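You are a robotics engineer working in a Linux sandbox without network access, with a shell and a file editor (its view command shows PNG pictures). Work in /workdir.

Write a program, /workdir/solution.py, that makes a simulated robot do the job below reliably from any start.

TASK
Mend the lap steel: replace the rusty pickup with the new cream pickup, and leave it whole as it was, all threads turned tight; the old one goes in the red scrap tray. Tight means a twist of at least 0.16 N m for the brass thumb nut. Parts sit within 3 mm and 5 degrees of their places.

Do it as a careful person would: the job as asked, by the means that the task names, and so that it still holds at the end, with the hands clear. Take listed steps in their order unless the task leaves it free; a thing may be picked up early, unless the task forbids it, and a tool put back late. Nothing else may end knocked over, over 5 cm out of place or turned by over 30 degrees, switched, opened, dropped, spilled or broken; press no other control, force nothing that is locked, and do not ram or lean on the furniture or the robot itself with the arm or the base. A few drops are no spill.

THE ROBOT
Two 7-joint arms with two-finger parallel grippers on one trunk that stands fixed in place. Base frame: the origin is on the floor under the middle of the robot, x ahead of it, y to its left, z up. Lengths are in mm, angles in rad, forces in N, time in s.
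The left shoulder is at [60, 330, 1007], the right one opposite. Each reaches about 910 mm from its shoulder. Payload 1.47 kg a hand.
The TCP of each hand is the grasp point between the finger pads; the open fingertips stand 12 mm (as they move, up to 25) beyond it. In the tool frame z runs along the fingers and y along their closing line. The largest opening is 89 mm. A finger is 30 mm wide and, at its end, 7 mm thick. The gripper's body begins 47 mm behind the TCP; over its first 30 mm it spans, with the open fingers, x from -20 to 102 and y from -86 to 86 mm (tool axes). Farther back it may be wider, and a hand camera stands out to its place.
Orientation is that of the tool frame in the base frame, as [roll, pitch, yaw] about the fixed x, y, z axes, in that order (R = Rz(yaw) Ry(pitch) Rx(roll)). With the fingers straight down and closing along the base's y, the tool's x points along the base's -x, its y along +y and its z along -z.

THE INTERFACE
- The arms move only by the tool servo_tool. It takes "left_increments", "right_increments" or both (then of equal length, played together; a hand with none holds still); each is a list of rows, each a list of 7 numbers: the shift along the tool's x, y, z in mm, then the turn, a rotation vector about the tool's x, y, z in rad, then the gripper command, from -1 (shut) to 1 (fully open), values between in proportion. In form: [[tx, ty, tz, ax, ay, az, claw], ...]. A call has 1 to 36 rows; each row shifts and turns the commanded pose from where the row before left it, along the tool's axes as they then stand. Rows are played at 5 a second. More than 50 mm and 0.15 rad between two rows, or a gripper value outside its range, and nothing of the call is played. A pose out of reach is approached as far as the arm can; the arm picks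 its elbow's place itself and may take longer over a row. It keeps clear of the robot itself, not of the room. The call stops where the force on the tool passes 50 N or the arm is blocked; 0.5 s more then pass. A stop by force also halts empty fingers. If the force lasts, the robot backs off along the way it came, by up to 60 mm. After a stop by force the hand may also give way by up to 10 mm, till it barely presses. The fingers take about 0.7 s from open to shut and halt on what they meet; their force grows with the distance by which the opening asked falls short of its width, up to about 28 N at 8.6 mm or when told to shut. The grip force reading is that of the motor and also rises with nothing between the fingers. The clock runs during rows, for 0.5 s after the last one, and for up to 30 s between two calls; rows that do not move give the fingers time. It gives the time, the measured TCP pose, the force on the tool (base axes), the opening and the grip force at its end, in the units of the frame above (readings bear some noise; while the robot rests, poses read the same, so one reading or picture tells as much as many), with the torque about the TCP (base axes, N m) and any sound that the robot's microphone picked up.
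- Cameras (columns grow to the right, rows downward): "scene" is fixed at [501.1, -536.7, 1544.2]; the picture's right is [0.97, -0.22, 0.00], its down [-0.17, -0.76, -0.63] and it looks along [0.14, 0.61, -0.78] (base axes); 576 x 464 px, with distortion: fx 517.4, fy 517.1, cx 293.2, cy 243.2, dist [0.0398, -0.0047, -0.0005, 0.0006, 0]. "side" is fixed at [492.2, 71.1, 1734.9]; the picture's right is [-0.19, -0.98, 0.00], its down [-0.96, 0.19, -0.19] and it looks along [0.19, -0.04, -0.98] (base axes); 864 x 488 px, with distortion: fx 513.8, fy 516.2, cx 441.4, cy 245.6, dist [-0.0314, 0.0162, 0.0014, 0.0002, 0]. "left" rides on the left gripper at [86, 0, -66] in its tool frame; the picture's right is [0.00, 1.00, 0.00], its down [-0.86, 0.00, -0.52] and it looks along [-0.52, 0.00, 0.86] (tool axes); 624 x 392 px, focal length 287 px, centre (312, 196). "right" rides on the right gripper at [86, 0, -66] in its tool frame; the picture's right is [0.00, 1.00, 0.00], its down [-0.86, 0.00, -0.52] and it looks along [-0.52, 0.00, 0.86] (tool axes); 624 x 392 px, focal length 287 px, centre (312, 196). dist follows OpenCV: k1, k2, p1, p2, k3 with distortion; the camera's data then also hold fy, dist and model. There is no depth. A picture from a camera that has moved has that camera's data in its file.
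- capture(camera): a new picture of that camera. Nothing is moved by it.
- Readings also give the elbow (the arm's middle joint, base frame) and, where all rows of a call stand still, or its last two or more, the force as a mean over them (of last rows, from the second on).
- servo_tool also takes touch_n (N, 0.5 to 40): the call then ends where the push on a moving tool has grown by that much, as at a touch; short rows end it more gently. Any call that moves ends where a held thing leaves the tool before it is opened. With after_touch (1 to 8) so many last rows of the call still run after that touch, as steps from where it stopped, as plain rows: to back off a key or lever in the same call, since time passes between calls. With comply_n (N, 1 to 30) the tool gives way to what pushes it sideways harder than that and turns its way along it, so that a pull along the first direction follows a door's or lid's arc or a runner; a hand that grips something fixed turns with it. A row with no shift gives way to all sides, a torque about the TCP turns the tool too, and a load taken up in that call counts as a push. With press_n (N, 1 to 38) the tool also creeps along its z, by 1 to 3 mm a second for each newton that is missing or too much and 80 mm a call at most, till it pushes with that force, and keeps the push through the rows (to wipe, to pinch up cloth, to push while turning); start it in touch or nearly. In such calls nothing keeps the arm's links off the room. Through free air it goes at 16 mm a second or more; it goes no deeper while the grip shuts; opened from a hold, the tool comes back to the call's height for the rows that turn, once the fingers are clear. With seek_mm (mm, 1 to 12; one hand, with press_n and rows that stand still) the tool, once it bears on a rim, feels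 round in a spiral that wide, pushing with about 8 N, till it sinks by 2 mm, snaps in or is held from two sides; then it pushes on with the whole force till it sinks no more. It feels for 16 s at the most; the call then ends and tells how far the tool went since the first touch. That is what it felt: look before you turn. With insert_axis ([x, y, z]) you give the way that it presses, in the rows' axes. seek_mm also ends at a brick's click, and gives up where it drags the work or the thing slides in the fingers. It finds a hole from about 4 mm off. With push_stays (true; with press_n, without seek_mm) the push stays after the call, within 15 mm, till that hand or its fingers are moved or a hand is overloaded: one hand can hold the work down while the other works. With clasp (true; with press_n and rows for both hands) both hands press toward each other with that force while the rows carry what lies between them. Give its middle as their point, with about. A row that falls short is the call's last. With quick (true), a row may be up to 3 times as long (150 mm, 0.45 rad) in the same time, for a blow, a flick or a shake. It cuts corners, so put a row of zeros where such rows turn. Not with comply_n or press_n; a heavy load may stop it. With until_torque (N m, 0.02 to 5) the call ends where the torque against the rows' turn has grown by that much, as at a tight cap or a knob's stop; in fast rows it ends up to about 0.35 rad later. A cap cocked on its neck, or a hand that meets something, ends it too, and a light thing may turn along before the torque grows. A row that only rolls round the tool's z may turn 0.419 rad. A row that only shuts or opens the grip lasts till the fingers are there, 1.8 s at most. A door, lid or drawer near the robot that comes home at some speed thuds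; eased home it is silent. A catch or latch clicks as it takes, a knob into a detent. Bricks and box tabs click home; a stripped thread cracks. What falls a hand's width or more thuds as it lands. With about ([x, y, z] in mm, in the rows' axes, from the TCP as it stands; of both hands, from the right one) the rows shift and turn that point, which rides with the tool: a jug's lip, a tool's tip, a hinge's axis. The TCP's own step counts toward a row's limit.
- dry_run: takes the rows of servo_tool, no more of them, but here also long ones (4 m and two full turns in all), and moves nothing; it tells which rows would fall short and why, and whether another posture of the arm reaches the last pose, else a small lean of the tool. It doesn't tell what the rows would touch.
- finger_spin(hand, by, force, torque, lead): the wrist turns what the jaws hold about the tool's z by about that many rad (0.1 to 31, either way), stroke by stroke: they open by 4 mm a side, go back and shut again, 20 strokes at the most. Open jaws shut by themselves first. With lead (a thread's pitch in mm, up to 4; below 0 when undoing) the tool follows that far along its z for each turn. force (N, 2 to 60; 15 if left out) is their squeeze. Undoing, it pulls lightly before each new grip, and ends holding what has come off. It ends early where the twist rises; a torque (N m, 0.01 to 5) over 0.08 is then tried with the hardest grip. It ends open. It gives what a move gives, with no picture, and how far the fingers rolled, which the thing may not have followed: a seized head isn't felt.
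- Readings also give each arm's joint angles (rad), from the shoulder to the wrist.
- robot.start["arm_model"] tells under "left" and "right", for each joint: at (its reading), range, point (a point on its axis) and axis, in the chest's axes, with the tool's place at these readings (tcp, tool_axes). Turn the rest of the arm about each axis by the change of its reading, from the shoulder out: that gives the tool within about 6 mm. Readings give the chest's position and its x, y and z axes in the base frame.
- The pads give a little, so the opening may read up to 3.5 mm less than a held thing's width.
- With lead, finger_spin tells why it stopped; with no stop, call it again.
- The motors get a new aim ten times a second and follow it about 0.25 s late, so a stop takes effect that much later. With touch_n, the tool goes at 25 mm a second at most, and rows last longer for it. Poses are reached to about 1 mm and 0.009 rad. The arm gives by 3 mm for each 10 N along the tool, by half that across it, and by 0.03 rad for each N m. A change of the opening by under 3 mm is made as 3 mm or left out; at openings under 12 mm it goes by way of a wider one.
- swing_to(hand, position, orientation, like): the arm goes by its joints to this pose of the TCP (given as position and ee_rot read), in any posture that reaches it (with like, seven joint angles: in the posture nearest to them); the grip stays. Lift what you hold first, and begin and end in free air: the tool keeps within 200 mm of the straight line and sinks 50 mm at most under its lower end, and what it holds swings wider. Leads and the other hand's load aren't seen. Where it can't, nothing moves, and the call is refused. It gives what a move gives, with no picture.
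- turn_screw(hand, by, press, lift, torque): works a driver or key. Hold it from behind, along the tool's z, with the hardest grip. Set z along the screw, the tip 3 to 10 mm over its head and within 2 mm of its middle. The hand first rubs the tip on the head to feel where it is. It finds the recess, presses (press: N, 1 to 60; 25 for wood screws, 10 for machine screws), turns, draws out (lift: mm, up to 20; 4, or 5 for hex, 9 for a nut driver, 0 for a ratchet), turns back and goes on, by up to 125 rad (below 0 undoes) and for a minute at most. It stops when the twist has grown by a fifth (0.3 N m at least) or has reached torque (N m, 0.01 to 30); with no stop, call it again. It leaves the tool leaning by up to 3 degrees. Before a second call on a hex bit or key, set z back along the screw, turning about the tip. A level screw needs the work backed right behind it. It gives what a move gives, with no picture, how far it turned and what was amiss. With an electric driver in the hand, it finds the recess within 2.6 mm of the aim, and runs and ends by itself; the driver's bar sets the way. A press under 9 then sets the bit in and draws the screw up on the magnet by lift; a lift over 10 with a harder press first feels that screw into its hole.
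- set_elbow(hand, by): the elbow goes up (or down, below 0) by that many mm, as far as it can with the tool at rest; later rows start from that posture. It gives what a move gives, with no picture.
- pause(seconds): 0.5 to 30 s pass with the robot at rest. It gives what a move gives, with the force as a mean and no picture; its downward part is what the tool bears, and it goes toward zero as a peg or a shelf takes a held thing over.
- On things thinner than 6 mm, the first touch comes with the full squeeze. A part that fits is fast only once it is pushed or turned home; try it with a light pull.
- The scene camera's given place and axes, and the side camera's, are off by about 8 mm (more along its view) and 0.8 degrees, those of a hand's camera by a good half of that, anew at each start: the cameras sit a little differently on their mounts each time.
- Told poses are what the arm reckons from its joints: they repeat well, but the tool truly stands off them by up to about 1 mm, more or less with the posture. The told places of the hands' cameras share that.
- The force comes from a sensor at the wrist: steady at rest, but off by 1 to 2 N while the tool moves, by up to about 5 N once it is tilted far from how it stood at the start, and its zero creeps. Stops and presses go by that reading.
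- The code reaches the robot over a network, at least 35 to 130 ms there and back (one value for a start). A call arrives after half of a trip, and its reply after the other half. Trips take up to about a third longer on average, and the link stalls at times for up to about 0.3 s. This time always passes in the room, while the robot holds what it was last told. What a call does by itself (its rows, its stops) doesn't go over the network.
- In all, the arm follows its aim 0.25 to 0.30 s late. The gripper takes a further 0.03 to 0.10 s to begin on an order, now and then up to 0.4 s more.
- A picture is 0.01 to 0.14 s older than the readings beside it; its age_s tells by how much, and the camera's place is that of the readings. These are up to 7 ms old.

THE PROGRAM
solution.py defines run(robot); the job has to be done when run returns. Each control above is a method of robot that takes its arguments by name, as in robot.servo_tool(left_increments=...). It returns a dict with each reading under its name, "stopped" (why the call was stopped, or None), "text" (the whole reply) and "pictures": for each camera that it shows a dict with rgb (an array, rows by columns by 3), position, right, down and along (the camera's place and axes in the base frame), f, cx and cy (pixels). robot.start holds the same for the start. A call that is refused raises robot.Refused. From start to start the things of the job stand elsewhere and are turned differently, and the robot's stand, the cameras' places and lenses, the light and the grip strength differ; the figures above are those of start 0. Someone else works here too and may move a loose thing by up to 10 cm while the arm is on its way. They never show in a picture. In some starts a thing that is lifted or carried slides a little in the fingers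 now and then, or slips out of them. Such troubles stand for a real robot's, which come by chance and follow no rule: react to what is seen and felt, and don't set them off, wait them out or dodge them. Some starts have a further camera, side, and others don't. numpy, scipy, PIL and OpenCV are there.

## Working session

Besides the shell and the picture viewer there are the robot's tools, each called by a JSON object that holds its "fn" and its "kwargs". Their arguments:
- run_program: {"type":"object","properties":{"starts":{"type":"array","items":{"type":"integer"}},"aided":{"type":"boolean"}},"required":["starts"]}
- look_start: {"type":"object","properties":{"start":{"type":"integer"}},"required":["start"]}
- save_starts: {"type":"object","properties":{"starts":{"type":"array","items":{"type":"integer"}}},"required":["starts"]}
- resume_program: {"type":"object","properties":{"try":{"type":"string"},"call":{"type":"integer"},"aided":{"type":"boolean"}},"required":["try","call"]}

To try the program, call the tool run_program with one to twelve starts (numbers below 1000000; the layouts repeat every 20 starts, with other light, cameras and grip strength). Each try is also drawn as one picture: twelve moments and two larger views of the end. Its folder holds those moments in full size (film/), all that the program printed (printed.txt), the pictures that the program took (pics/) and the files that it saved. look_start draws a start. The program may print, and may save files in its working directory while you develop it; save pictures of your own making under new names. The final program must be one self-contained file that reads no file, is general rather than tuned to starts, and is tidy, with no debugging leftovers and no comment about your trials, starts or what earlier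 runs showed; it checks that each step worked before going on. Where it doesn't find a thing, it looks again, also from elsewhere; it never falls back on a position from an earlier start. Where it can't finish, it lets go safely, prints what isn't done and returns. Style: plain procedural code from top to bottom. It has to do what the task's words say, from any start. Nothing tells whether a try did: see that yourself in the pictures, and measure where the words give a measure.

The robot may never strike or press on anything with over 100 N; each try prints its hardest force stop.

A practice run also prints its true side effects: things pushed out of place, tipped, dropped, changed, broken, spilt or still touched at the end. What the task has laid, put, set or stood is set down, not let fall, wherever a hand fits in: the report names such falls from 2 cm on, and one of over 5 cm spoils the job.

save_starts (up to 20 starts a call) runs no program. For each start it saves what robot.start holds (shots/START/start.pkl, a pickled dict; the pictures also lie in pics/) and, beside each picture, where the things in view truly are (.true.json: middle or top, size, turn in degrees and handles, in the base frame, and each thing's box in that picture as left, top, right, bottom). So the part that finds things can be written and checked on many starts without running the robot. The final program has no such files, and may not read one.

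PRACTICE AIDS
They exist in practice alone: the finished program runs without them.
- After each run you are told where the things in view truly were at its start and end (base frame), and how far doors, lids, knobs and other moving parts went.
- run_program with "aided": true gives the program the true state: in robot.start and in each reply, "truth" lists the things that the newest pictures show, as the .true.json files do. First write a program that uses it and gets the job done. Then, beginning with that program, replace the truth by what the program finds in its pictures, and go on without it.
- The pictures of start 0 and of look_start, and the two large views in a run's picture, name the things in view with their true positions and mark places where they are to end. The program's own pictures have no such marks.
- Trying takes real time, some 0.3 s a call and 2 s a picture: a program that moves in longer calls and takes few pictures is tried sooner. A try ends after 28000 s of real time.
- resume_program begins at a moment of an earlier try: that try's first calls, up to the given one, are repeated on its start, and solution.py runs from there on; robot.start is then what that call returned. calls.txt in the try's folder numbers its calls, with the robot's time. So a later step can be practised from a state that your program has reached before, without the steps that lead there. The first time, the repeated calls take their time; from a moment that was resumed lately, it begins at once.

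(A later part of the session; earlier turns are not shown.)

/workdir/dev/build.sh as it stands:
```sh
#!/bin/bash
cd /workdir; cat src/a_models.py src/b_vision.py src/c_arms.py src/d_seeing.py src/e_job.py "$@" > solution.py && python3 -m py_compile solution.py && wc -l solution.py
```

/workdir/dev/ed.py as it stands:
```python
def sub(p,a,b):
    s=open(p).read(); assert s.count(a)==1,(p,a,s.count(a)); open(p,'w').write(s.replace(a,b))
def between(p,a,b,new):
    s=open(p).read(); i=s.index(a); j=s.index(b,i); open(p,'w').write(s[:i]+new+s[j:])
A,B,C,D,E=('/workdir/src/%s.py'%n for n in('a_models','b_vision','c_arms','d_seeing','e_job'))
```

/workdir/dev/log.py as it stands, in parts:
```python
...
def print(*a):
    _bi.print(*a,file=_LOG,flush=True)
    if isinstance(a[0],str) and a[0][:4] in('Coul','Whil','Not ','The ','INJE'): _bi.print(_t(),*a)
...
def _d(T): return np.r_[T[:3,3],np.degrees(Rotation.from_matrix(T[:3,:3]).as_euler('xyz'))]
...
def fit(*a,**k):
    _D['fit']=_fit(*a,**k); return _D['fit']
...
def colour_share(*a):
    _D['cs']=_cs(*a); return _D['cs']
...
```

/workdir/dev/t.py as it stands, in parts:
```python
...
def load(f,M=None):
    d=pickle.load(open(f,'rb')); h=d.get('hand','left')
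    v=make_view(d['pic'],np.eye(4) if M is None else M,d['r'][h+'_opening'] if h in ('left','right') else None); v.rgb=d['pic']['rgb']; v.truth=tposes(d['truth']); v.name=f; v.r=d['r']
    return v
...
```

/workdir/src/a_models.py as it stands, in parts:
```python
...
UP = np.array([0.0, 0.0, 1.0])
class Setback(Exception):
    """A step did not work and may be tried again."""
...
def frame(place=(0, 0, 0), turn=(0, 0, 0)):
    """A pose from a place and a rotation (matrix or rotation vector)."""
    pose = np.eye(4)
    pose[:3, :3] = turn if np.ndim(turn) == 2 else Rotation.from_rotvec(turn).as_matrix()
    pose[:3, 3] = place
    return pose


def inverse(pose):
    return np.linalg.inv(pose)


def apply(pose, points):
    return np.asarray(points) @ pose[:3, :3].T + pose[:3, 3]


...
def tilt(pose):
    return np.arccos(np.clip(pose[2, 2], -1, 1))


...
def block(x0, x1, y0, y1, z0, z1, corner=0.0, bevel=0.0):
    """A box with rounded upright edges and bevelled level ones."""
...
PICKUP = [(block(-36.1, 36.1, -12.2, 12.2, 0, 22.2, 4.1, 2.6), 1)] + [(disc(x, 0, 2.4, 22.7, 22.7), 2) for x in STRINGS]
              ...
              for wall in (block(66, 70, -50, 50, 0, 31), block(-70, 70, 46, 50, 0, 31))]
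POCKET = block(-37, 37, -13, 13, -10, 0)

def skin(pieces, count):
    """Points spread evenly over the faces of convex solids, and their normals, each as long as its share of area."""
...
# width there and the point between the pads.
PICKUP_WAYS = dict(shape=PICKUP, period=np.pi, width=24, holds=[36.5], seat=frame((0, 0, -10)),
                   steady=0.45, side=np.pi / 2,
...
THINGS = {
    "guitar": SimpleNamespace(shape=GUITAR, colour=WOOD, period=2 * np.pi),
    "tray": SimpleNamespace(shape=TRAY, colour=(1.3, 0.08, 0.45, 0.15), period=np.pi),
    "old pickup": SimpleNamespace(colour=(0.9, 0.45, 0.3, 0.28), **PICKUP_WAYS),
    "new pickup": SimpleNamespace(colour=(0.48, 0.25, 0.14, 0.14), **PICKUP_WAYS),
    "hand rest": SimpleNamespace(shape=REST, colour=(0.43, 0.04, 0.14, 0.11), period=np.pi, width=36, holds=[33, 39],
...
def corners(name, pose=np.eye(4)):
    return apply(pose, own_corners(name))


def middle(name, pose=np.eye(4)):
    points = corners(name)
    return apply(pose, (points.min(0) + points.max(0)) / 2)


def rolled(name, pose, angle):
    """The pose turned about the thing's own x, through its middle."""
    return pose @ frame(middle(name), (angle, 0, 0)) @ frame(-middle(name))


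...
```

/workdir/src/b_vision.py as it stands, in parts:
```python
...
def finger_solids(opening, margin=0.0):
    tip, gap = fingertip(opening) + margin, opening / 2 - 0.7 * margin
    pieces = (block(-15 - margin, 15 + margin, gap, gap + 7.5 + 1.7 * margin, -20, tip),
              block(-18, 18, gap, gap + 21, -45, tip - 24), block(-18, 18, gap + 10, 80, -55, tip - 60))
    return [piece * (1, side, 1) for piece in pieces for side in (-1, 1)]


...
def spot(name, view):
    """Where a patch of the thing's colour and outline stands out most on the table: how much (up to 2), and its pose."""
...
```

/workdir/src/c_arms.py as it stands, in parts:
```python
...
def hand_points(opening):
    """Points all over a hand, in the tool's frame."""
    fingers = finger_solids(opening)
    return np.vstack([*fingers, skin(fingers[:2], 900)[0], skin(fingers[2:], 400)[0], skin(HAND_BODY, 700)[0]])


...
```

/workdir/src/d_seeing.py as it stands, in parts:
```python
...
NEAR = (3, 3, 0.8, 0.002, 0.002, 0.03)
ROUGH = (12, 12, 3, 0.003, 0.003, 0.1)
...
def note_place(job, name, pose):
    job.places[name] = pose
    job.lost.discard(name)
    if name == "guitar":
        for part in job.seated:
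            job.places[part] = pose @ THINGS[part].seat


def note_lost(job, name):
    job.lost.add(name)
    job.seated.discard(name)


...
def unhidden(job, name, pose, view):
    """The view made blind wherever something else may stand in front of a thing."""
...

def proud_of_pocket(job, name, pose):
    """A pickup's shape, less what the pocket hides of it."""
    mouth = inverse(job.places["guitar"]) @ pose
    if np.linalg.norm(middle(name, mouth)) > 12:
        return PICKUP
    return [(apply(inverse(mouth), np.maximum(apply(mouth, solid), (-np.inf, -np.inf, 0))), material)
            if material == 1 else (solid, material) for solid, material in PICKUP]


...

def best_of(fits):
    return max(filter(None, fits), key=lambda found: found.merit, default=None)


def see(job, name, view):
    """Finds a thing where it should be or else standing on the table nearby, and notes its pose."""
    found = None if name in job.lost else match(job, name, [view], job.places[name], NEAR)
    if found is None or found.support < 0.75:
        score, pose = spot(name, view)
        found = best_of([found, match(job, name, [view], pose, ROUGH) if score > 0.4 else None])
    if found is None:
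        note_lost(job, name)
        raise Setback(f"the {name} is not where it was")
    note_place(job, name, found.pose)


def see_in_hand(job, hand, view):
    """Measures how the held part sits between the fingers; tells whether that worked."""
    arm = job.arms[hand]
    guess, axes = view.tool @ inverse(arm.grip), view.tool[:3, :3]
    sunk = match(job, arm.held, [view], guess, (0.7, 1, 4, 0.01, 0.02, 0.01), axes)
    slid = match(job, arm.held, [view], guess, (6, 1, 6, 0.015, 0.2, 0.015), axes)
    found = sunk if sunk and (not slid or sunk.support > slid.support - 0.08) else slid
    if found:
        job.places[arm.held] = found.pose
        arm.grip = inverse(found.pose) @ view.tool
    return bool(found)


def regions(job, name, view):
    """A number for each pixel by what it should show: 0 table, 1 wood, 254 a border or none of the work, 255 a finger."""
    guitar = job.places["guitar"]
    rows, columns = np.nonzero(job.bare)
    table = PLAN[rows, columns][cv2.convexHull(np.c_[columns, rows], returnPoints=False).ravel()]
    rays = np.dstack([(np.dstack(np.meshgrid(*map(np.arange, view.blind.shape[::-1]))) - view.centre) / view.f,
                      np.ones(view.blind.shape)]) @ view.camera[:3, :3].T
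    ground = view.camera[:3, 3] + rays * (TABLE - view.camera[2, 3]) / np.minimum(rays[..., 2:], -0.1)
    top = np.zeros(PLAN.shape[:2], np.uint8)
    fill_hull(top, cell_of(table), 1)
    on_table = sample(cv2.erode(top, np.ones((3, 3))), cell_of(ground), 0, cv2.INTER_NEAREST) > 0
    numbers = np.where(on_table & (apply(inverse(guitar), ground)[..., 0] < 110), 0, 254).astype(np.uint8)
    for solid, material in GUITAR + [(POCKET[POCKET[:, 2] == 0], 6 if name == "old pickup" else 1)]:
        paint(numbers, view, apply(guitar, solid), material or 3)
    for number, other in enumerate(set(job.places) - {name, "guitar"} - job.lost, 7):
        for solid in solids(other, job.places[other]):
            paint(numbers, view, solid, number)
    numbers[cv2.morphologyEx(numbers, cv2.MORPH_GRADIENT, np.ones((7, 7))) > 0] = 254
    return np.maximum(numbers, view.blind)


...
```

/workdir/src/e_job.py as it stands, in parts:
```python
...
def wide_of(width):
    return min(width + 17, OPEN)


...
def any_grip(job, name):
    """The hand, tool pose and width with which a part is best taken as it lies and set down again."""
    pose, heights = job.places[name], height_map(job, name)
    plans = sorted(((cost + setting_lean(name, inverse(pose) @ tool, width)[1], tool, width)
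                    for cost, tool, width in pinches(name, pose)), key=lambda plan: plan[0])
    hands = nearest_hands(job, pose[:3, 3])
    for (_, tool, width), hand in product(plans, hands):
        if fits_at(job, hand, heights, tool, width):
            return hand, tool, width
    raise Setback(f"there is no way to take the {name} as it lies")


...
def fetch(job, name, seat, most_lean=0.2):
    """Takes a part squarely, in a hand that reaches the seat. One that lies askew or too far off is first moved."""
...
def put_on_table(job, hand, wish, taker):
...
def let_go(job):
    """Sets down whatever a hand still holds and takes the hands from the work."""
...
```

View /workdir/v/m1.png

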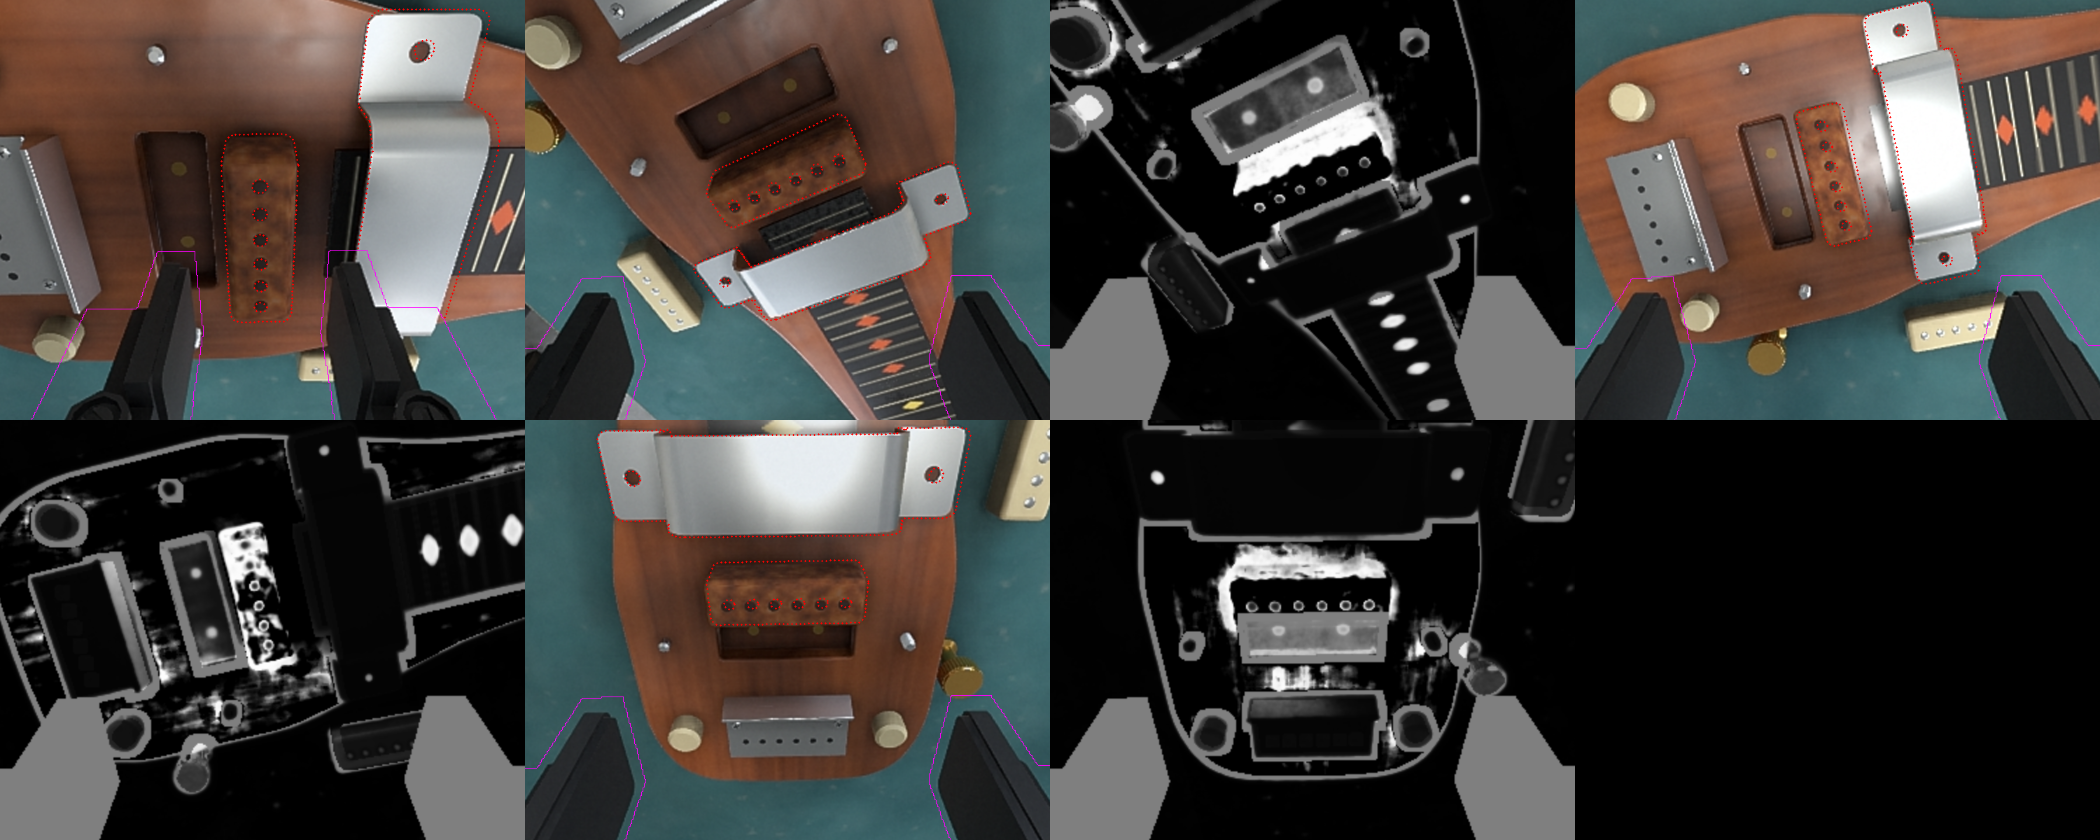

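```bash
cd /workdir && grep -h "approach left.*stopped\|approach right.*stopped" runs/0[12]*/log.txt runs/0[12]*/printed.txt | cut -c1-420; grep -n "416\.\|41[0-9]\.[0-9] s" runs/024_start59/calls.txt; python3 - <<'E'
import pickle
for n in (21,24,25):
    d=pickle.load(open('/workdir/runs/024_start59/p%03d.pkl'%n,'rb'))
    print([(t['name'],t['centre'],t['yaw'],t.get('size')) for t in d['truth']],d['r']['left_ft_force'],d['places']['hand rest'][:3,3],d['places']['guitar'][:3,3])
E
```

```text
  416 approach left [735.  170.1 822.2] F [-0.4  0.4  1.1] M [-0.06, -0.05, -0.02] op 41.3 0.1 j [-0.117, 1.178, 0.284] stopped in row 6 (left hand): the force on the tool changed 
92:92 411.7 s servo_tool
93:93 412.7 s servo_tool
94:94 412.7 s capture
95:95 413.6 s servo_tool
96:96 415.5 s servo_tool
97:97 417.3 s servo_tool
98:98 419.2 s swing_toTraceback (most recent call last):
  File "<stdin>", line 4, in <module>
KeyError: 'centre'
```

```bash
cd /workdir && cat > solution.py <<'E'
def run(robot):
    r=robot.pause(seconds=0.5); print(r['left_position'],r['left_ft_force'],r['left_opening'])
    for k in range(14):
        r=robot.servo_tool(left_increments=[[0,0,2,0,0,0,2*41/89-1]]+[[0,0,0,0,0,0,2*41/89-1]]*3)
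        print(r['left_position'],r['left_ft_force'],r['left_moment'],r['stopped'])
        if abs(r['left_ft_force'][2])>8: break
    r=robot.capture(camera='left')
    print([(t['name'],t.get('centre'),t.get('yaw')) for t in r['truth']])
E
```

```text
(no output)
```

{"fn": "resume_program", "kwargs": {"try": "024_start59", "call": 95, "aided": true}}

```text
start 59: the program ran to its end; ended at 434 s after 15 calls; force stops 0; side effects: ls rest is still touched; picture: runs/025_start59/film.png
truly, at the start (base frame, mm): new cream pickup middle [612.0, 109.0, 751.0], turned 177.0 degrees; chrome hand rest middle [735.0, 200.0, 794.0], turned -90.0 degrees; brass thumb nut middle [671.0, 200.0, 803.0], turned -90.0 degrees; rusty pickup middle [735.0, 200.0, 783.0], turned -90.0 degrees; scrap top [595.0, -200.0, 744.0], turned -90.0 degrees; red scrap tray middle [595.0, -200.0, 755.0], turned -90.0 degrees; lap steel guitar middle [735.0, -81.0, 768.0], turned -90.0 degrees
truly, at the end (base frame, mm): new cream pickup middle [612.0, 109.0, 751.0], turned 177.0 degrees; chrome hand rest middle [736.0, 116.0, 794.0], turned -90.0 degrees; brass thumb nut middle [630.0, 237.0, 759.0], turned 162.0 degrees; rusty pickup middle [735.0, 168.0, 793.0], turned -90.0 degrees; scrap top [595.0, -200.0, 744.0], turned -90.0 degrees; lap steel guitar middle [735.0, -81.0, 768.0], turned -90.0 degrees; leaflet middle [1000.0, 34.0, 873.0], turned -95.0 degrees; red scrap tray middle [595.0, -200.0, 755.0], turned -90.0 degrees
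[735.0, 169.8, 839.6] [-0.1, -0.1, -0.2] 41.3
[735.3, 169.6, 837.6] [-0.3, 0.2, -0.3] [-0.03, -0.06, -0.01] None
[735.2, 169.6, 835.9] [-0.3, 0.1, -0.2] [-0.02, -0.04, -0.01] None
[735.1, 169.6, 833.8] [-0.3, 0.4, -0.3] [-0.06, -0.06, -0.01] None
[735.2, 169.7, 831.9] [-0.2, 0.2, -0.4] [-0.04, -0.04, -0.01] None
[735.4, 169.8, 830.0] [0.0, 0.3, -0.4] [-0.05, -0.01, -0.01] None
[735.3, 169.7, 828.2] [-0.3, 0.1, -0.3] [-0.01, -0.07, -0.01] None
[735.3, 169.8, 825.9] [-0.2, 0.5, -0.3] [-0.08, -0.04, -0.01] None
[735.4, 169.8, 824.3] [-0.4, 0.3, -0.4] [-0.05, -0.06, -0.01] None
[735.6, 169.7, 822.6] [-0.2, 0.3, 0.6] [-0.07, -0.04, -0.01] None
[735.8, 169.7, 822.5] [-1.1, 0.7, 2.9] [-0.14, -0.03, -0.04] None
[736.1, 170.0, 822.2] [-2.0, 1.2, 5.2] [-0.22, -0.02, -0.07] None
[736.2, 169.9, 822.1] [-2.3, 2.2, 7.3] [-0.3, -0.02, -0.08] None
[736.6, 169.5, 822.0] [-3.1, 1.7, 9.5] [-0.38, 0.0, -0.1] None
[('new cream pickup', [612.0, 109.0, 751.0], 177.0), ('chrome hand rest', [736.0, 116.0, 794.0], -90.0), ('brass thumb nut', [630.0, 237.0, 759.0], 162.0), ('rusty pickup', [735.0, 168.0, 793.0], -90.0), ('scrap', None, -90.0), ('lap steel guitar', [735.0, -81.0, 768.0], -90.0), ('leaflet', [1000.0, 34.0, 873.0], -95.0), ('red scrap tray', [595.0, -200.0, 755.0], -90.0)]
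```

```bash
cd /workdir && cat > solution.py <<'E'
import numpy as np
def run(robot):
    c=2*41/89-1
    S={'r':robot.pause(seconds=0.5),'aim':None}
    S['aim']=np.array(S['r']['left_position'])
    def go(p,step=20,**o):
        d=np.array(p,float)-S['aim']; n=int(np.linalg.norm(d)/step)+1; d=d/n
        S['r']=r=robot.servo_tool(left_increments=[[d[0],-d[1],-d[2],0,0,0,c]]*n,**o)
        S['aim']=np.array(r['left_position']) if r['stopped'] else np.array(p,float)
        return r
    go([735,170,845])
    for d in (5,8,9.5,11,13,15,16.5,18,20,22,25):
        y=99-20.6-d
        go([735,y,840]); r=go([735,y,810],step=1,touch_n=3)
        p=r['left_position']; print('d %.1f'%(99-20.6-p[1]),'edge above tip %.1f'%(807-(p[2]-23.25)),r['left_ft_force'],r['left_moment'],bool(r['stopped']))
        go([735,y,840])
    r=robot.capture(camera='left')
    print([(t['name'],t.get('centre'),t.get('yaw')) for t in r['truth']])
E
```

```text
(no output)
```

{"fn": "resume_program", "kwargs": {"try": "024_start59", "call": 95, "aided": true}}

```text
start 59: the program ran to its end; ended at 504 s after 36 calls; force stops 0; side effects: none; picture: runs/026_start59/film.png
truly, at the start (base frame, mm): new cream pickup middle [612.0, 109.0, 751.0], turned 177.0 degrees; chrome hand rest middle [735.0, 200.0, 794.0], turned -90.0 degrees; brass thumb nut middle [671.0, 200.0, 803.0], turned -90.0 degrees; rusty pickup middle [735.0, 200.0, 783.0], turned -90.0 degrees; scrap top [595.0, -200.0, 744.0], turned -90.0 degrees; red scrap tray middle [595.0, -200.0, 755.0], turned -90.0 degrees; lap steel guitar middle [735.0, -81.0, 768.0], turned -90.0 degrees
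truly, at the end (base frame, mm): new cream pickup middle [612.0, 109.0, 751.0], turned 177.0 degrees; chrome hand rest middle [735.0, 121.0, 794.0], turned -90.0 degrees; brass thumb nut middle [630.0, 237.0, 759.0], turned 162.0 degrees; rusty pickup middle [735.0, 168.0, 793.0], turned -90.0 degrees; scrap top [595.0, -200.0, 744.0], turned -90.0 degrees; lap steel guitar middle [735.0, -81.0, 768.0], turned -90.0 degrees; leaflet middle [1000.0, 34.0, 873.0], turned -95.0 degrees; red scrap tray middle [595.0, -200.0, 755.0], turned -90.0 degrees
d 5.0 edge above tip 6.9 [-0.3, 0.5, 0.5] [-0.01, -0.02, -0.01] True
d 8.0 edge above tip 6.9 [0.1, 0.3, 0.1] [-0.03, -0.01, -0.01] True
d 9.7 edge above tip 6.9 [-0.3, 0.3, 0.3] [-0.03, -0.01, -0.01] True
d 8.8 edge above tip 7.0 [-0.7, 0.5, 0.5] [-0.01, -0.03, 0.01] True
d 9.3 edge above tip 7.0 [-0.4, 0.7, 0.7] [-0.04, 0.01, 0.01] True
d 13.6 edge above tip 20.8 [0.0, 0.5, -0.4] [-0.08, -0.02, 0.0] False
d 14.5 edge above tip 22.0 [-0.3, 0.3, 0.0] [-0.05, -0.02, 0.0] False
d 16.5 edge above tip 21.9 [0.2, 0.3, 1.2] [-0.02, -0.02, -0.01] False
d 18.3 edge above tip 22.0 [-0.1, 0.5, 2.0] [-0.05, 0.01, -0.01] False
d 17.4 edge above tip 22.0 [-0.3, 0.9, 0.2] [-0.08, 0.0, -0.01] True
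d 23.1 edge above tip 21.8 [-0.7, 0.8, 0.8] [-0.06, 0.0, 0.0] True
[('new cream pickup', [612.0, 109.0, 751.0], 177.0), ('chrome hand rest', [735.0, 121.0, 794.0], -90.0), ('brass thumb nut', [630.0, 237.0, 759.0], 162.0), ('rusty pickup', [735.0, 168.0, 793.0], -90.0), ('scrap', None, -90.0), ('lap steel guitar', [735.0, -81.0, 768.0], -90.0), ('leaflet', [1000.0, 34.0, 873.0], -95.0), ('red scrap tray', [595.0, -200.0, 755.0], -90.0)]
```

```bash
cd /workdir && cat > solution.py <<'E'
import numpy as np
def run(robot):
    S={'r':robot.pause(seconds=0.5),'aim':None,'o':41}
    S['aim']=np.array(S['r']['left_position'])
    def go(p,step=20,**o):
        d=np.array(p,float)-S['aim']; n=int(np.linalg.norm(d)/step)+1; d=d/n
        S['r']=r=robot.servo_tool(left_increments=[[d[0],-d[1],-d[2],0,0,0,2*S['o']/89-1]]*n,**o)
        S['aim']=np.array(r['left_position']) if r['stopped'] else np.array(p,float)
        return r
    go([735,170,860]); go([735,380,860])
    for o in (89,60,41,24,14):
        S['o']=o; go([735,380,800]); go([735,380,775],step=5); r=go([735,380,745],step=1,touch_n=3)
        print('open',r['left_opening'],'tip %.1f'%(r['left_position'][2]-740),r['left_ft_force'],bool(r['stopped']))
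        go([735,380,800])
    S['o']=41
    for d in (0,3,6,8,10,12,14,16,18,20,23,27,33):
        y=315.1+20.6+d
        go([735,y,815]); go([735,y,809]); r=go([735,y,774],step=1,touch_n=3)
        p=r['left_position']; print('d %.1f'%(p[1]-315.1-20.6),'edge beyond TCP %.1f'%(p[2]-782),r['left_ft_force'],r['left_moment'],bool(r['stopped']))
        go([735,y,815])
    r=robot.capture(camera='left')
    print([(t['name'],t.get('centre'),t.get('yaw')) for t in r['truth']])
E
```

```text
(no output)
```

{"fn": "resume_program", "kwargs": {"try": "024_start59", "call": 95, "aided": true}}

```text
start 59: the program ran to its end; ended at 559 s after 76 calls; force stops 0; side effects: none; picture: runs/027_start59/film.png
truly, at the start (base frame, mm): new cream pickup middle [612.0, 109.0, 751.0], turned 177.0 degrees; chrome hand rest middle [735.0, 200.0, 794.0], turned -90.0 degrees; brass thumb nut middle [671.0, 200.0, 803.0], turned -90.0 degrees; rusty pickup middle [735.0, 200.0, 783.0], turned -90.0 degrees; scrap top [595.0, -200.0, 744.0], turned -90.0 degrees; red scrap tray middle [595.0, -200.0, 755.0], turned -90.0 degrees; lap steel guitar middle [735.0, -81.0, 768.0], turned -90.0 degrees
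truly, at the end (base frame, mm): new cream pickup middle [612.0, 109.0, 751.0], turned 177.0 degrees; chrome hand rest middle [735.0, 117.0, 794.0], turned -90.0 degrees; brass thumb nut middle [630.0, 237.0, 759.0], turned 162.0 degrees; rusty pickup middle [735.0, 168.0, 793.0], turned -90.0 degrees; scrap top [595.0, -200.0, 744.0], turned -90.0 degrees; lap steel guitar middle [735.0, -81.0, 768.0], turned -90.0 degrees; red scrap tray middle [595.0, -200.0, 755.0], turned -90.0 degrees; leaflet middle [1000.0, 34.0, 873.0], turned -95.0 degrees
open 88.8 tip 12.7 [-0.3, 0.0, 0.7] True
open 59.5 tip 21.4 [-0.2, 0.4, 0.4] True
open 40.8 tip 24.3 [-0.3, 0.4, -0.3] True
open 23.7 tip 25.2 [0.0, 0.5, 0.1] True
open 13.6 tip 25.2 [-0.1, 0.5, 0.4] True
d 1.1 edge beyond TCP 23.6 [-0.5, 0.7, 0.2] [-0.1, -0.04, -0.02] True
d 2.6 edge beyond TCP 23.6 [-0.1, 0.5, 0.6] [-0.1, 0.01, -0.01] True
d 5.8 edge beyond TCP 23.5 [-0.4, 0.5, 0.5] [-0.08, 0.0, -0.03] True
d 8.1 edge beyond TCP 22.9 [-0.1, 0.6, -0.1] [-0.07, -0.03, -0.01] True
d 9.7 edge beyond TCP 15.5 [-0.1, 0.8, 0.2] [-0.11, -0.04, -0.01] True
d 12.1 edge beyond TCP 15.6 [-0.5, 0.6, 0.6] [-0.11, -0.03, -0.01] True
d 13.9 edge beyond TCP 15.6 [-0.1, 0.5, 0.2] [-0.08, 0.0, -0.01] True
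d 15.8 edge beyond TCP -9.3 [0.1, 0.5, -0.2] [-0.06, 0.0, 0.0] False
d 18.3 edge beyond TCP -10.0 [0.1, 0.6, -0.7] [-0.09, 0.01, -0.01] False
d 20.3 edge beyond TCP -11.6 [0.1, 0.5, -0.5] [-0.08, 0.01, -0.01] False
d 23.3 edge beyond TCP -12.1 [0.0, 0.6, -0.5] [-0.09, -0.01, -0.01] False
d 26.8 edge beyond TCP -12.4 [-0.1, 0.6, -0.3] [-0.08, -0.01, -0.01] False
d 32.9 edge beyond TCP -13.6 [-0.1, 0.7, -0.3] [-0.11, -0.02, -0.01] False
[('new cream pickup', [612.0, 109.0, 751.0], 177.0), ('chrome hand rest', [735.0, 117.0, 794.0], -90.0), ('brass thumb nut', [630.0, 237.0, 759.0], 162.0), ('rusty pickup', [735.0, 168.0, 793.0], -90.0), ('scrap', None, -90.0), ('lap steel guitar', [735.0, -81.0, 768.0], -90.0), ('red scrap tray', [595.0, -200.0, 755.0], -90.0), ('leaflet', [1000.0, 34.0, 873.0], -95.0)]
```

```bash
cd /workdir && python3 - <<'E'
import sys; sys.path.insert(0,'dev')
from ed import *
sub(B,'''-20, tip),
              block(-18, 18, gap, gap + 21,''','''-20, tip),
              block(-15, 15, gap, gap + 15, -20, tip - 8),
              block(-18, 18, gap, gap + 21,''')
sub(C,'skin(fingers[:2], 900)[0], skin(fingers[2:], 400)[0]','skin(fingers[:4], 1200)[0], skin(fingers[4:], 400)[0]')
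between(D,'def proud_of_pocket(','def best_of(','''def is_in_pocket(job, name, pose):
    return THINGS[name].shape is PICKUP and np.linalg.norm(middle(name, pose) - job.places["guitar"][:3, 3]) < 12


def proud_of_pocket(job, pose):
    """A pickup's shape, less what the pocket hides of it."""
    floor = (-np.inf, -np.inf, job.places["guitar"][2, 3])
    return [(apply(inverse(pose), np.maximum(apply(pose, PICKUP[0][0]), floor)), 1), *PICKUP[1:]]


def match(job, name, views, guess, slack, axes=np.eye(3)):
    """Fits a thing near a guess; gives the fit if its edges and its colour are there, and a pickup's poles."""
    pocketed = is_in_pocket(job, name, guess)
    shape = proud_of_pocket(job, guess) if pocketed else THINGS[name].shape
    views = [unhidden(job, name, guess, view) for view in views]
    found = fit(shape, guess, views, slack, axes)
    if found.support < 0.6 or (THINGS[name].shape is PICKUP and len(found.marks) > 10 and found.marks.mean() < 0.45):
        return None
    if pocketed and corners(name, found.pose)[:, 2].min() < corners("pocket"):
        return None
    return found if np.mean([colour_share(name, shape, found.pose, view) for view in views]) > 0.3 else None


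'''.replace('''corners("pocket"):
        return None''','''job.places["guitar"][2, 3] - POCKET_DEPTH - 2.5:
        return None  # that is the rim of the empty pocket'''))
sub(A,'POCKET = block(-37, 37, -13, 13, -10, 0)','POCKET_MOUTH, POCKET_DEPTH = block(-37, 37, -13, 13, 0, 0), 10')
sub(A,'seat=frame((0, 0, -10))','seat=frame(-POCKET_DEPTH * UP)')
sub(D,'POCKET[POCKET[:, 2] == 0]','POCKET_MOUTH')
between(D,'def see(','def see_in_hand(','''def see(job, name, view):
    """Finds a thing where it should be, turned over there, or else standing on the table nearby; notes its pose."""
    found = None if name in job.lost else match(job, name, [view], job.places[name], NEAR)
    if found is None and name not in job.lost and THINGS[name].shape is PICKUP and tilt(job.places[name]) > 1:
        found = match(job, name, [view], rolled(name, job.places[name], np.pi), NEAR)
    if found is None or found.support < 0.75:
        score, pose = spot(name, view)
        found = best_of([found, match(job, name, [view], pose, ROUGH) if score > 0.4 else None])
    if found is None:
        note_lost(job, name)
        raise Setback(f"the {name} is not where it was")
    note_place(job, name, found.pose)


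''')
sub(E,'''            return hand, tool, width
    raise Setback''','''            return hand, tool, width
    note_lost(job, name)
    raise Setback''')
E
cat > dev/torture.py <<'E'

# ======== DEV: repeated drops of one part ========
_R={'armed':False,'rng':None}
_follow2=follow
def follow(job,hand,poses,opening=None,**o):
    who=_sys._getframe(1).f_code.co_name; arm=job.arms[hand]; rng=_R['rng']
    if who=='carry' and arm.held and _R['armed'] is not False:
        _R['armed']-=len(poses)
        if _R['armed']<=0:
            k=len(poses)+_R['armed']; _R['armed']=False; name=arm.held
            _follow2(job,hand,poses[:k])
            print('INJECT',name,_d(job.places[name]))
            nxt=poses[k:k+2] or poses[-1:]
            return _follow2(job,hand,nxt+nxt[-1:]*3,wide_of(arm.width))
    return _follow2(job,hand,poses,opening,**o)
def drop_out(job,name,rows):
    if _R['rng'] is None: _R['rng']=np.random.default_rng(int(job.robot.start['pictures']['scene']['rgb'].sum())+globals().get('_SEED',0))
    hand=fetch(job,name,job.places['guitar']@THINGS[name].seat,0.45)
    _R['armed']=int(_R['rng'].integers(*rows))
    try: put_on_table(job,hand,apply(job.places['guitar'],(-135,-40,0)),hand)
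    except Setback as e: print('Could not (as meant)',e); let_go(job)
    _R['armed']=False
STEPS=STEPS[:3]+(('drop',drop_out,'old pickup',(1,17)),('back',put_on,'old pickup'))*6
TRIES=5
E
dev/build.sh dev/log.py dev/torture.py
```

```text
1546 solution.py
```

{"fn": "run_program", "kwargs": {"starts": [59,44,50,23,11,33], "aided": true}}

```text
start 59: the program ran to its end; ended at 1423 s after 595 calls; force stops 0; side effects: none; picture: runs/028_start59/film.png
truly, at the start (base frame, mm): new cream pickup middle [612.0, 109.0, 751.0], turned 177.0 degrees; chrome hand rest middle [735.0, 200.0, 794.0], turned -90.0 degrees; brass thumb nut middle [671.0, 200.0, 803.0], turned -90.0 degrees; rusty pickup middle [735.0, 200.0, 783.0], turned -90.0 degrees; scrap top [595.0, -200.0, 744.0], turned -90.0 degrees; red scrap tray middle [595.0, -200.0, 755.0], turned -90.0 degrees; lap steel guitar middle [735.0, -81.0, 768.0], turned -90.0 degrees
truly, at the end (base frame, mm): new cream pickup middle [612.0, 109.0, 751.0], turned 177.0 degrees; chrome hand rest middle [735.0, 116.0, 794.0], turned -90.0 degrees; brass thumb nut middle [588.0, 278.0, 759.0], turned -85.0 degrees; rusty pickup middle [707.0, 172.0, 793.0], turned -90.0 degrees; scrap top [595.0, -200.0, 744.0], turned -90.0 degrees; red scrap tray middle [595.0, -200.0, 755.0], turned -90.0 degrees
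  311 INJECT old pickup [734.9 182.7 791.4  -0.   -0.4   0.2]
  312 Could not (as meant) the old pickup slipped from the fingers
  377 INJECT old pickup [735.1 173.8 791.3   0.1  -0.2   0.3]
  378 Could not (as meant) the old pickup slipped from the fingers
  479 INJECT old pickup [706.6 173.7 791.2  -0.   -0.5   0.1]
  481 Could not (as meant) the old pickup slipped from the fingers
  668 Could not yet back: the old pickup is nowhere to be seen.
  849 Could not yet back: the old pickup is nowhere to be seen.
 1030 Could not yet back: the old pickup is nowhere to be seen.
 1219 Could not yet back: the old pickup is nowhere to be seen.
 1411 Could not yet back: the old pickup is nowhere to be seen.
 1422 Not done: back; drop; back; drop; back; drop; back.

start 44: the program ran to its end; ended at 1025 s after 519 calls; force stops 0; side effects: none; picture: runs/028_start44/film.png
truly, at the start (base frame, mm): new cream pickup middle [585.0, 177.0, 751.0], turned -111.0 degrees; chrome hand rest middle [735.0, 300.0, 794.0], turned -90.0 degrees; brass thumb nut middle [671.0, 300.0, 803.0], turned -90.0 degrees; rusty pickup middle [735.0, 300.0, 783.0], turned -90.0 degrees; scrap top [595.0, -100.0, 744.0], turned -90.0 degrees; red scrap tray middle [595.0, -100.0, 755.0], turned -90.0 degrees; lap steel guitar middle [735.0, 18.0, 768.0], turned -90.0 degrees
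truly, at the end (base frame, mm): new cream pickup middle [585.0, 177.0, 751.0], turned -111.0 degrees; chrome hand rest middle [736.0, 215.0, 794.0], turned -90.0 degrees; brass thumb nut middle [579.0, 389.0, 759.0], turned -114.0 degrees; rusty pickup middle [580.0, 309.0, 752.0], turned -2.0 degrees; scrap top [595.0, -100.0, 744.0], turned -90.0 degrees; leaflet middle [948.0, 368.0, 873.0], turned -87.0 degrees
  358 INJECT old pickup [630.7 270.5 791.1  -0.2   0.3   0.2]
  360 Could not (as meant) the old pickup slipped from the fingers
  536 Could not yet back: the old pickup cannot be brought where it belongs.
  686 Could not yet back: the old pickup cannot be brought where it belongs.
  833 Could not yet back: the old pickup cannot be brought where it belongs.
  844 Could not yet back: the old pickup is not where it was.
 1018 Could not yet back: the old pickup cannot be brought where it belongs.
 1025 Not done: back; drop; back; drop; back; drop; back; drop; back; drop; back.

start 50: the program ran to its end; ended at 1056 s after 595 calls; force stops 0; side effects: none; picture: runs/028_start50/film.png
truly, at the start (base frame, mm): new cream pickup middle [554.0, 128.0, 751.0], turned -34.0 degrees; chrome hand rest middle [735.0, 200.0, 794.0], turned -90.0 degrees; brass thumb nut middle [671.0, 200.0, 803.0], turned -90.0 degrees; rusty pickup middle [735.0, 200.0, 783.0], turned -90.0 degrees; scrap top [595.0, -200.0, 744.0], turned -90.0 degrees; red scrap tray middle [595.0, -200.0, 755.0], turned -90.0 degrees; lap steel guitar middle [735.0, -82.0, 768.0], turned -90.0 degrees
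truly, at the end (base frame, mm): new cream pickup middle [554.0, 128.0, 751.0], turned -34.0 degrees; chrome hand rest middle [736.0, 115.0, 794.0], turned -90.0 degrees; brass thumb nut middle [579.0, 279.0, 759.0], turned 95.0 degrees; rusty pickup middle [596.0, 209.0, 752.0], turned -13.0 degrees; scrap top [595.0, -200.0, 744.0], turned -90.0 degrees; red scrap tray middle [595.0, -200.0, 755.0], turned -90.0 degrees
  320 INJECT old pickup [633.3 171.5 792.4  -0.2  -0.1  -0.2]
  322 Could not (as meant) the old pickup slipped from the fingers
  483 Could not yet back: the old pickup cannot be brought where it belongs.
  625 Could not yet back: the old pickup cannot be brought where it belongs.
  769 Could not yet back: the old pickup cannot be brought where it belongs.
  909 Could not yet back: the old pickup cannot be brought where it belongs.
 1050 Could not yet back: the old pickup cannot be brought where it belongs.
 1056 Not done: back; drop; back; drop; back; drop; back; drop; back; drop; back.

start 23: the program ran to its end; ended at 885 s after 340 calls; force stops 0; side effects: none; picture: runs/028_start23/film.png
truly, at the start (base frame, mm): new cream pickup middle [558.0, 149.0, 751.0], turned -78.0 degrees; chrome hand rest middle [735.0, 200.0, 794.0], turned -90.0 degrees; brass thumb nut middle [671.0, 200.0, 803.0], turned -90.0 degrees; rusty pickup middle [735.0, 200.0, 783.0], turned -90.0 degrees; scrap top [595.0, -200.0, 744.0], turned -90.0 degrees; red scrap tray middle [595.0, -200.0, 755.0], turned -90.0 degrees; lap steel guitar middle [735.0, -82.0, 768.0], turned -90.0 degrees
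truly, at the end (base frame, mm): new cream pickup middle [558.0, 149.0, 751.0], turned -78.0 degrees; chrome hand rest middle [736.0, 116.0, 794.0], turned -90.0 degrees; brass thumb nut middle [579.0, 278.0, 759.0], turned 61.0 degrees; rusty pickup middle [706.0, 172.0, 793.0], turned -90.0 degrees; scrap top [595.0, -200.0, 744.0], turned -90.0 degrees; red scrap tray middle [595.0, -200.0, 755.0], turned -90.0 degrees
   49 Could not yet find the guitar: the views do not agree.
   72 Could not yet find the guitar: the views do not agree.
   96 Could not yet find the guitar: the views do not agree.
  412 INJECT old pickup [705.1 172.4 790.   -0.1   0.3  -0.1]
  414 Could not (as meant) the old pickup slipped from the fingers
  476 Could not yet back: there is no way to take the old pickup as it lies.
  565 Could not yet back: the old pickup is not where it was.
  615 Could not yet back: the fingers met something on the way to the old pickup.
  737 Could not yet back: the old pickup is not where it was.
  875 Could not yet back: the fingers missed the old pickup.
  884 Not done: back; drop; back; drop; back; drop; back; drop; back; drop; back.

start 11: the program ran to its end; ended at 859 s after 369 calls; force stops 0; side effects: none; picture: runs/028_start11/film.png
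truly, at the start (base frame, mm): new cream pickup middle [574.0, -128.0, 751.0], turned -173.0 degrees; chrome hand rest middle [735.0, 100.0, 794.0], turned -90.0 degrees; brass thumb nut middle [671.0, 100.0, 803.0], turned -90.0 degrees; rusty pickup middle [735.0, 100.0, 783.0], turned -90.0 degrees; scrap top [595.0, -300.0, 744.0], turned -90.0 degrees; red scrap tray middle [595.0, -300.0, 755.0], turned -90.0 degrees; lap steel guitar middle [735.0, -182.0, 768.0], turned -90.0 degrees
truly, at the end (base frame, mm): new cream pickup middle [574.0, -128.0, 751.0], turned -173.0 degrees; chrome hand rest middle [736.0, 16.0, 794.0], turned -90.0 degrees; brass thumb nut middle [589.0, 189.0, 759.0], turned -85.0 degrees; rusty pickup middle [735.0, 100.0, 783.0], turned -90.0 degrees; scrap top [595.0, -300.0, 744.0], turned -90.0 degrees; red scrap tray middle [595.0, -300.0, 755.0], turned -90.0 degrees
  307 INJECT old pickup [686.1  71.8 791.8   0.1   0.2  -0.2]
  309 Could not (as meant) the old pickup slipped from the fingers
  352 Could not yet back: the old pickup is not where it was.
  516 INJECT old pickup [687.1  71.3 791.8   0.    0.2   0. ]
  517 Could not (as meant) the old pickup slipped from the fingers
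  614 INJECT old pickup [732.9 100.1 790.7  -0.3   0.5  -0.1]
  615 Could not (as meant) the old pickup slipped from the fingers
  653 INJECT old pickup [732.9  80.8 791.1  -0.1   0.3  -0.1]
  654 Could not (as meant) the old pickup slipped from the fingers
  711 INJECT old pickup [695.9  71.8 790.5  -0.4  -0.1  -0.4]
  713 Could not (as meant) the old pickup slipped from the fingers
  768 INJECT old pickup [668.2  72.1 790.9  -0.1   0.2  -0.1]
  770 Could not (as meant) the old pickup slipped from the fingers
  818 Could not yet back: the left arm did not get there (it fell short).
  854 The lap steel is mended.

start 33: the program ran to its end; ended at 801 s after 343 calls; force stops 0; side effects: none; picture: runs/028_start33/film.png
truly, at the start (base frame, mm): new cream pickup middle [564.0, 176.0, 751.0], turned -26.0 degrees; chrome hand rest middle [735.0, 300.0, 794.0], turned -90.0 degrees; brass thumb nut middle [671.0, 300.0, 803.0], turned -90.0 degrees; rusty pickup middle [735.0, 300.0, 783.0], turned -90.0 degrees; scrap top [595.0, -100.0, 744.0], turned -90.0 degrees; red scrap tray middle [595.0, -100.0, 755.0], turned -90.0 degrees; lap steel guitar middle [735.0, 18.0, 768.0], turned -90.0 degrees
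truly, at the end (base frame, mm): new cream pickup middle [564.0, 176.0, 751.0], turned -26.0 degrees; chrome hand rest middle [736.0, 216.0, 794.0], turned -90.0 degrees; brass thumb nut middle [588.0, 387.0, 759.0], turned -79.0 degrees; rusty pickup middle [735.0, 299.0, 783.0], turned -90.0 degrees; scrap top [595.0, -100.0, 744.0], turned -90.0 degrees
  351 INJECT old pickup [660.  271.8 790.8  -0.    0.   -0.2]
  352 Could not (as meant) the old pickup slipped from the fingers
  407 INJECT old pickup [683.5 272.4 791.1  -0.    0.2   0.1]
  408 Could not (as meant) the old pickup slipped from the fingers
  463 INJECT old pickup [734.5 272.5 790.8  -0.2  -0.1  -0.2]
  464 Could not (as meant) the old pickup slipped from the fingers
  517 INJECT old pickup [641.7 271.6 790.5  -0.3   0.1  -0.3]
  519 Could not (as meant) the old pickup slipped from the fingers
  589 Could not yet back: there is no room to put the old pickup down.
  692 INJECT old pickup [695.9 272.2 791.1  -0.4   0.3   0. ]
  694 Could not (as meant) the old pickup slipped from the fingers
  752 INJECT old pickup [649.8 271.4 791.2  -0.    0.   -0.2]
  754 Could not (as meant) the old pickup slipped from the fingers
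  797 The lap steel is mended.
```

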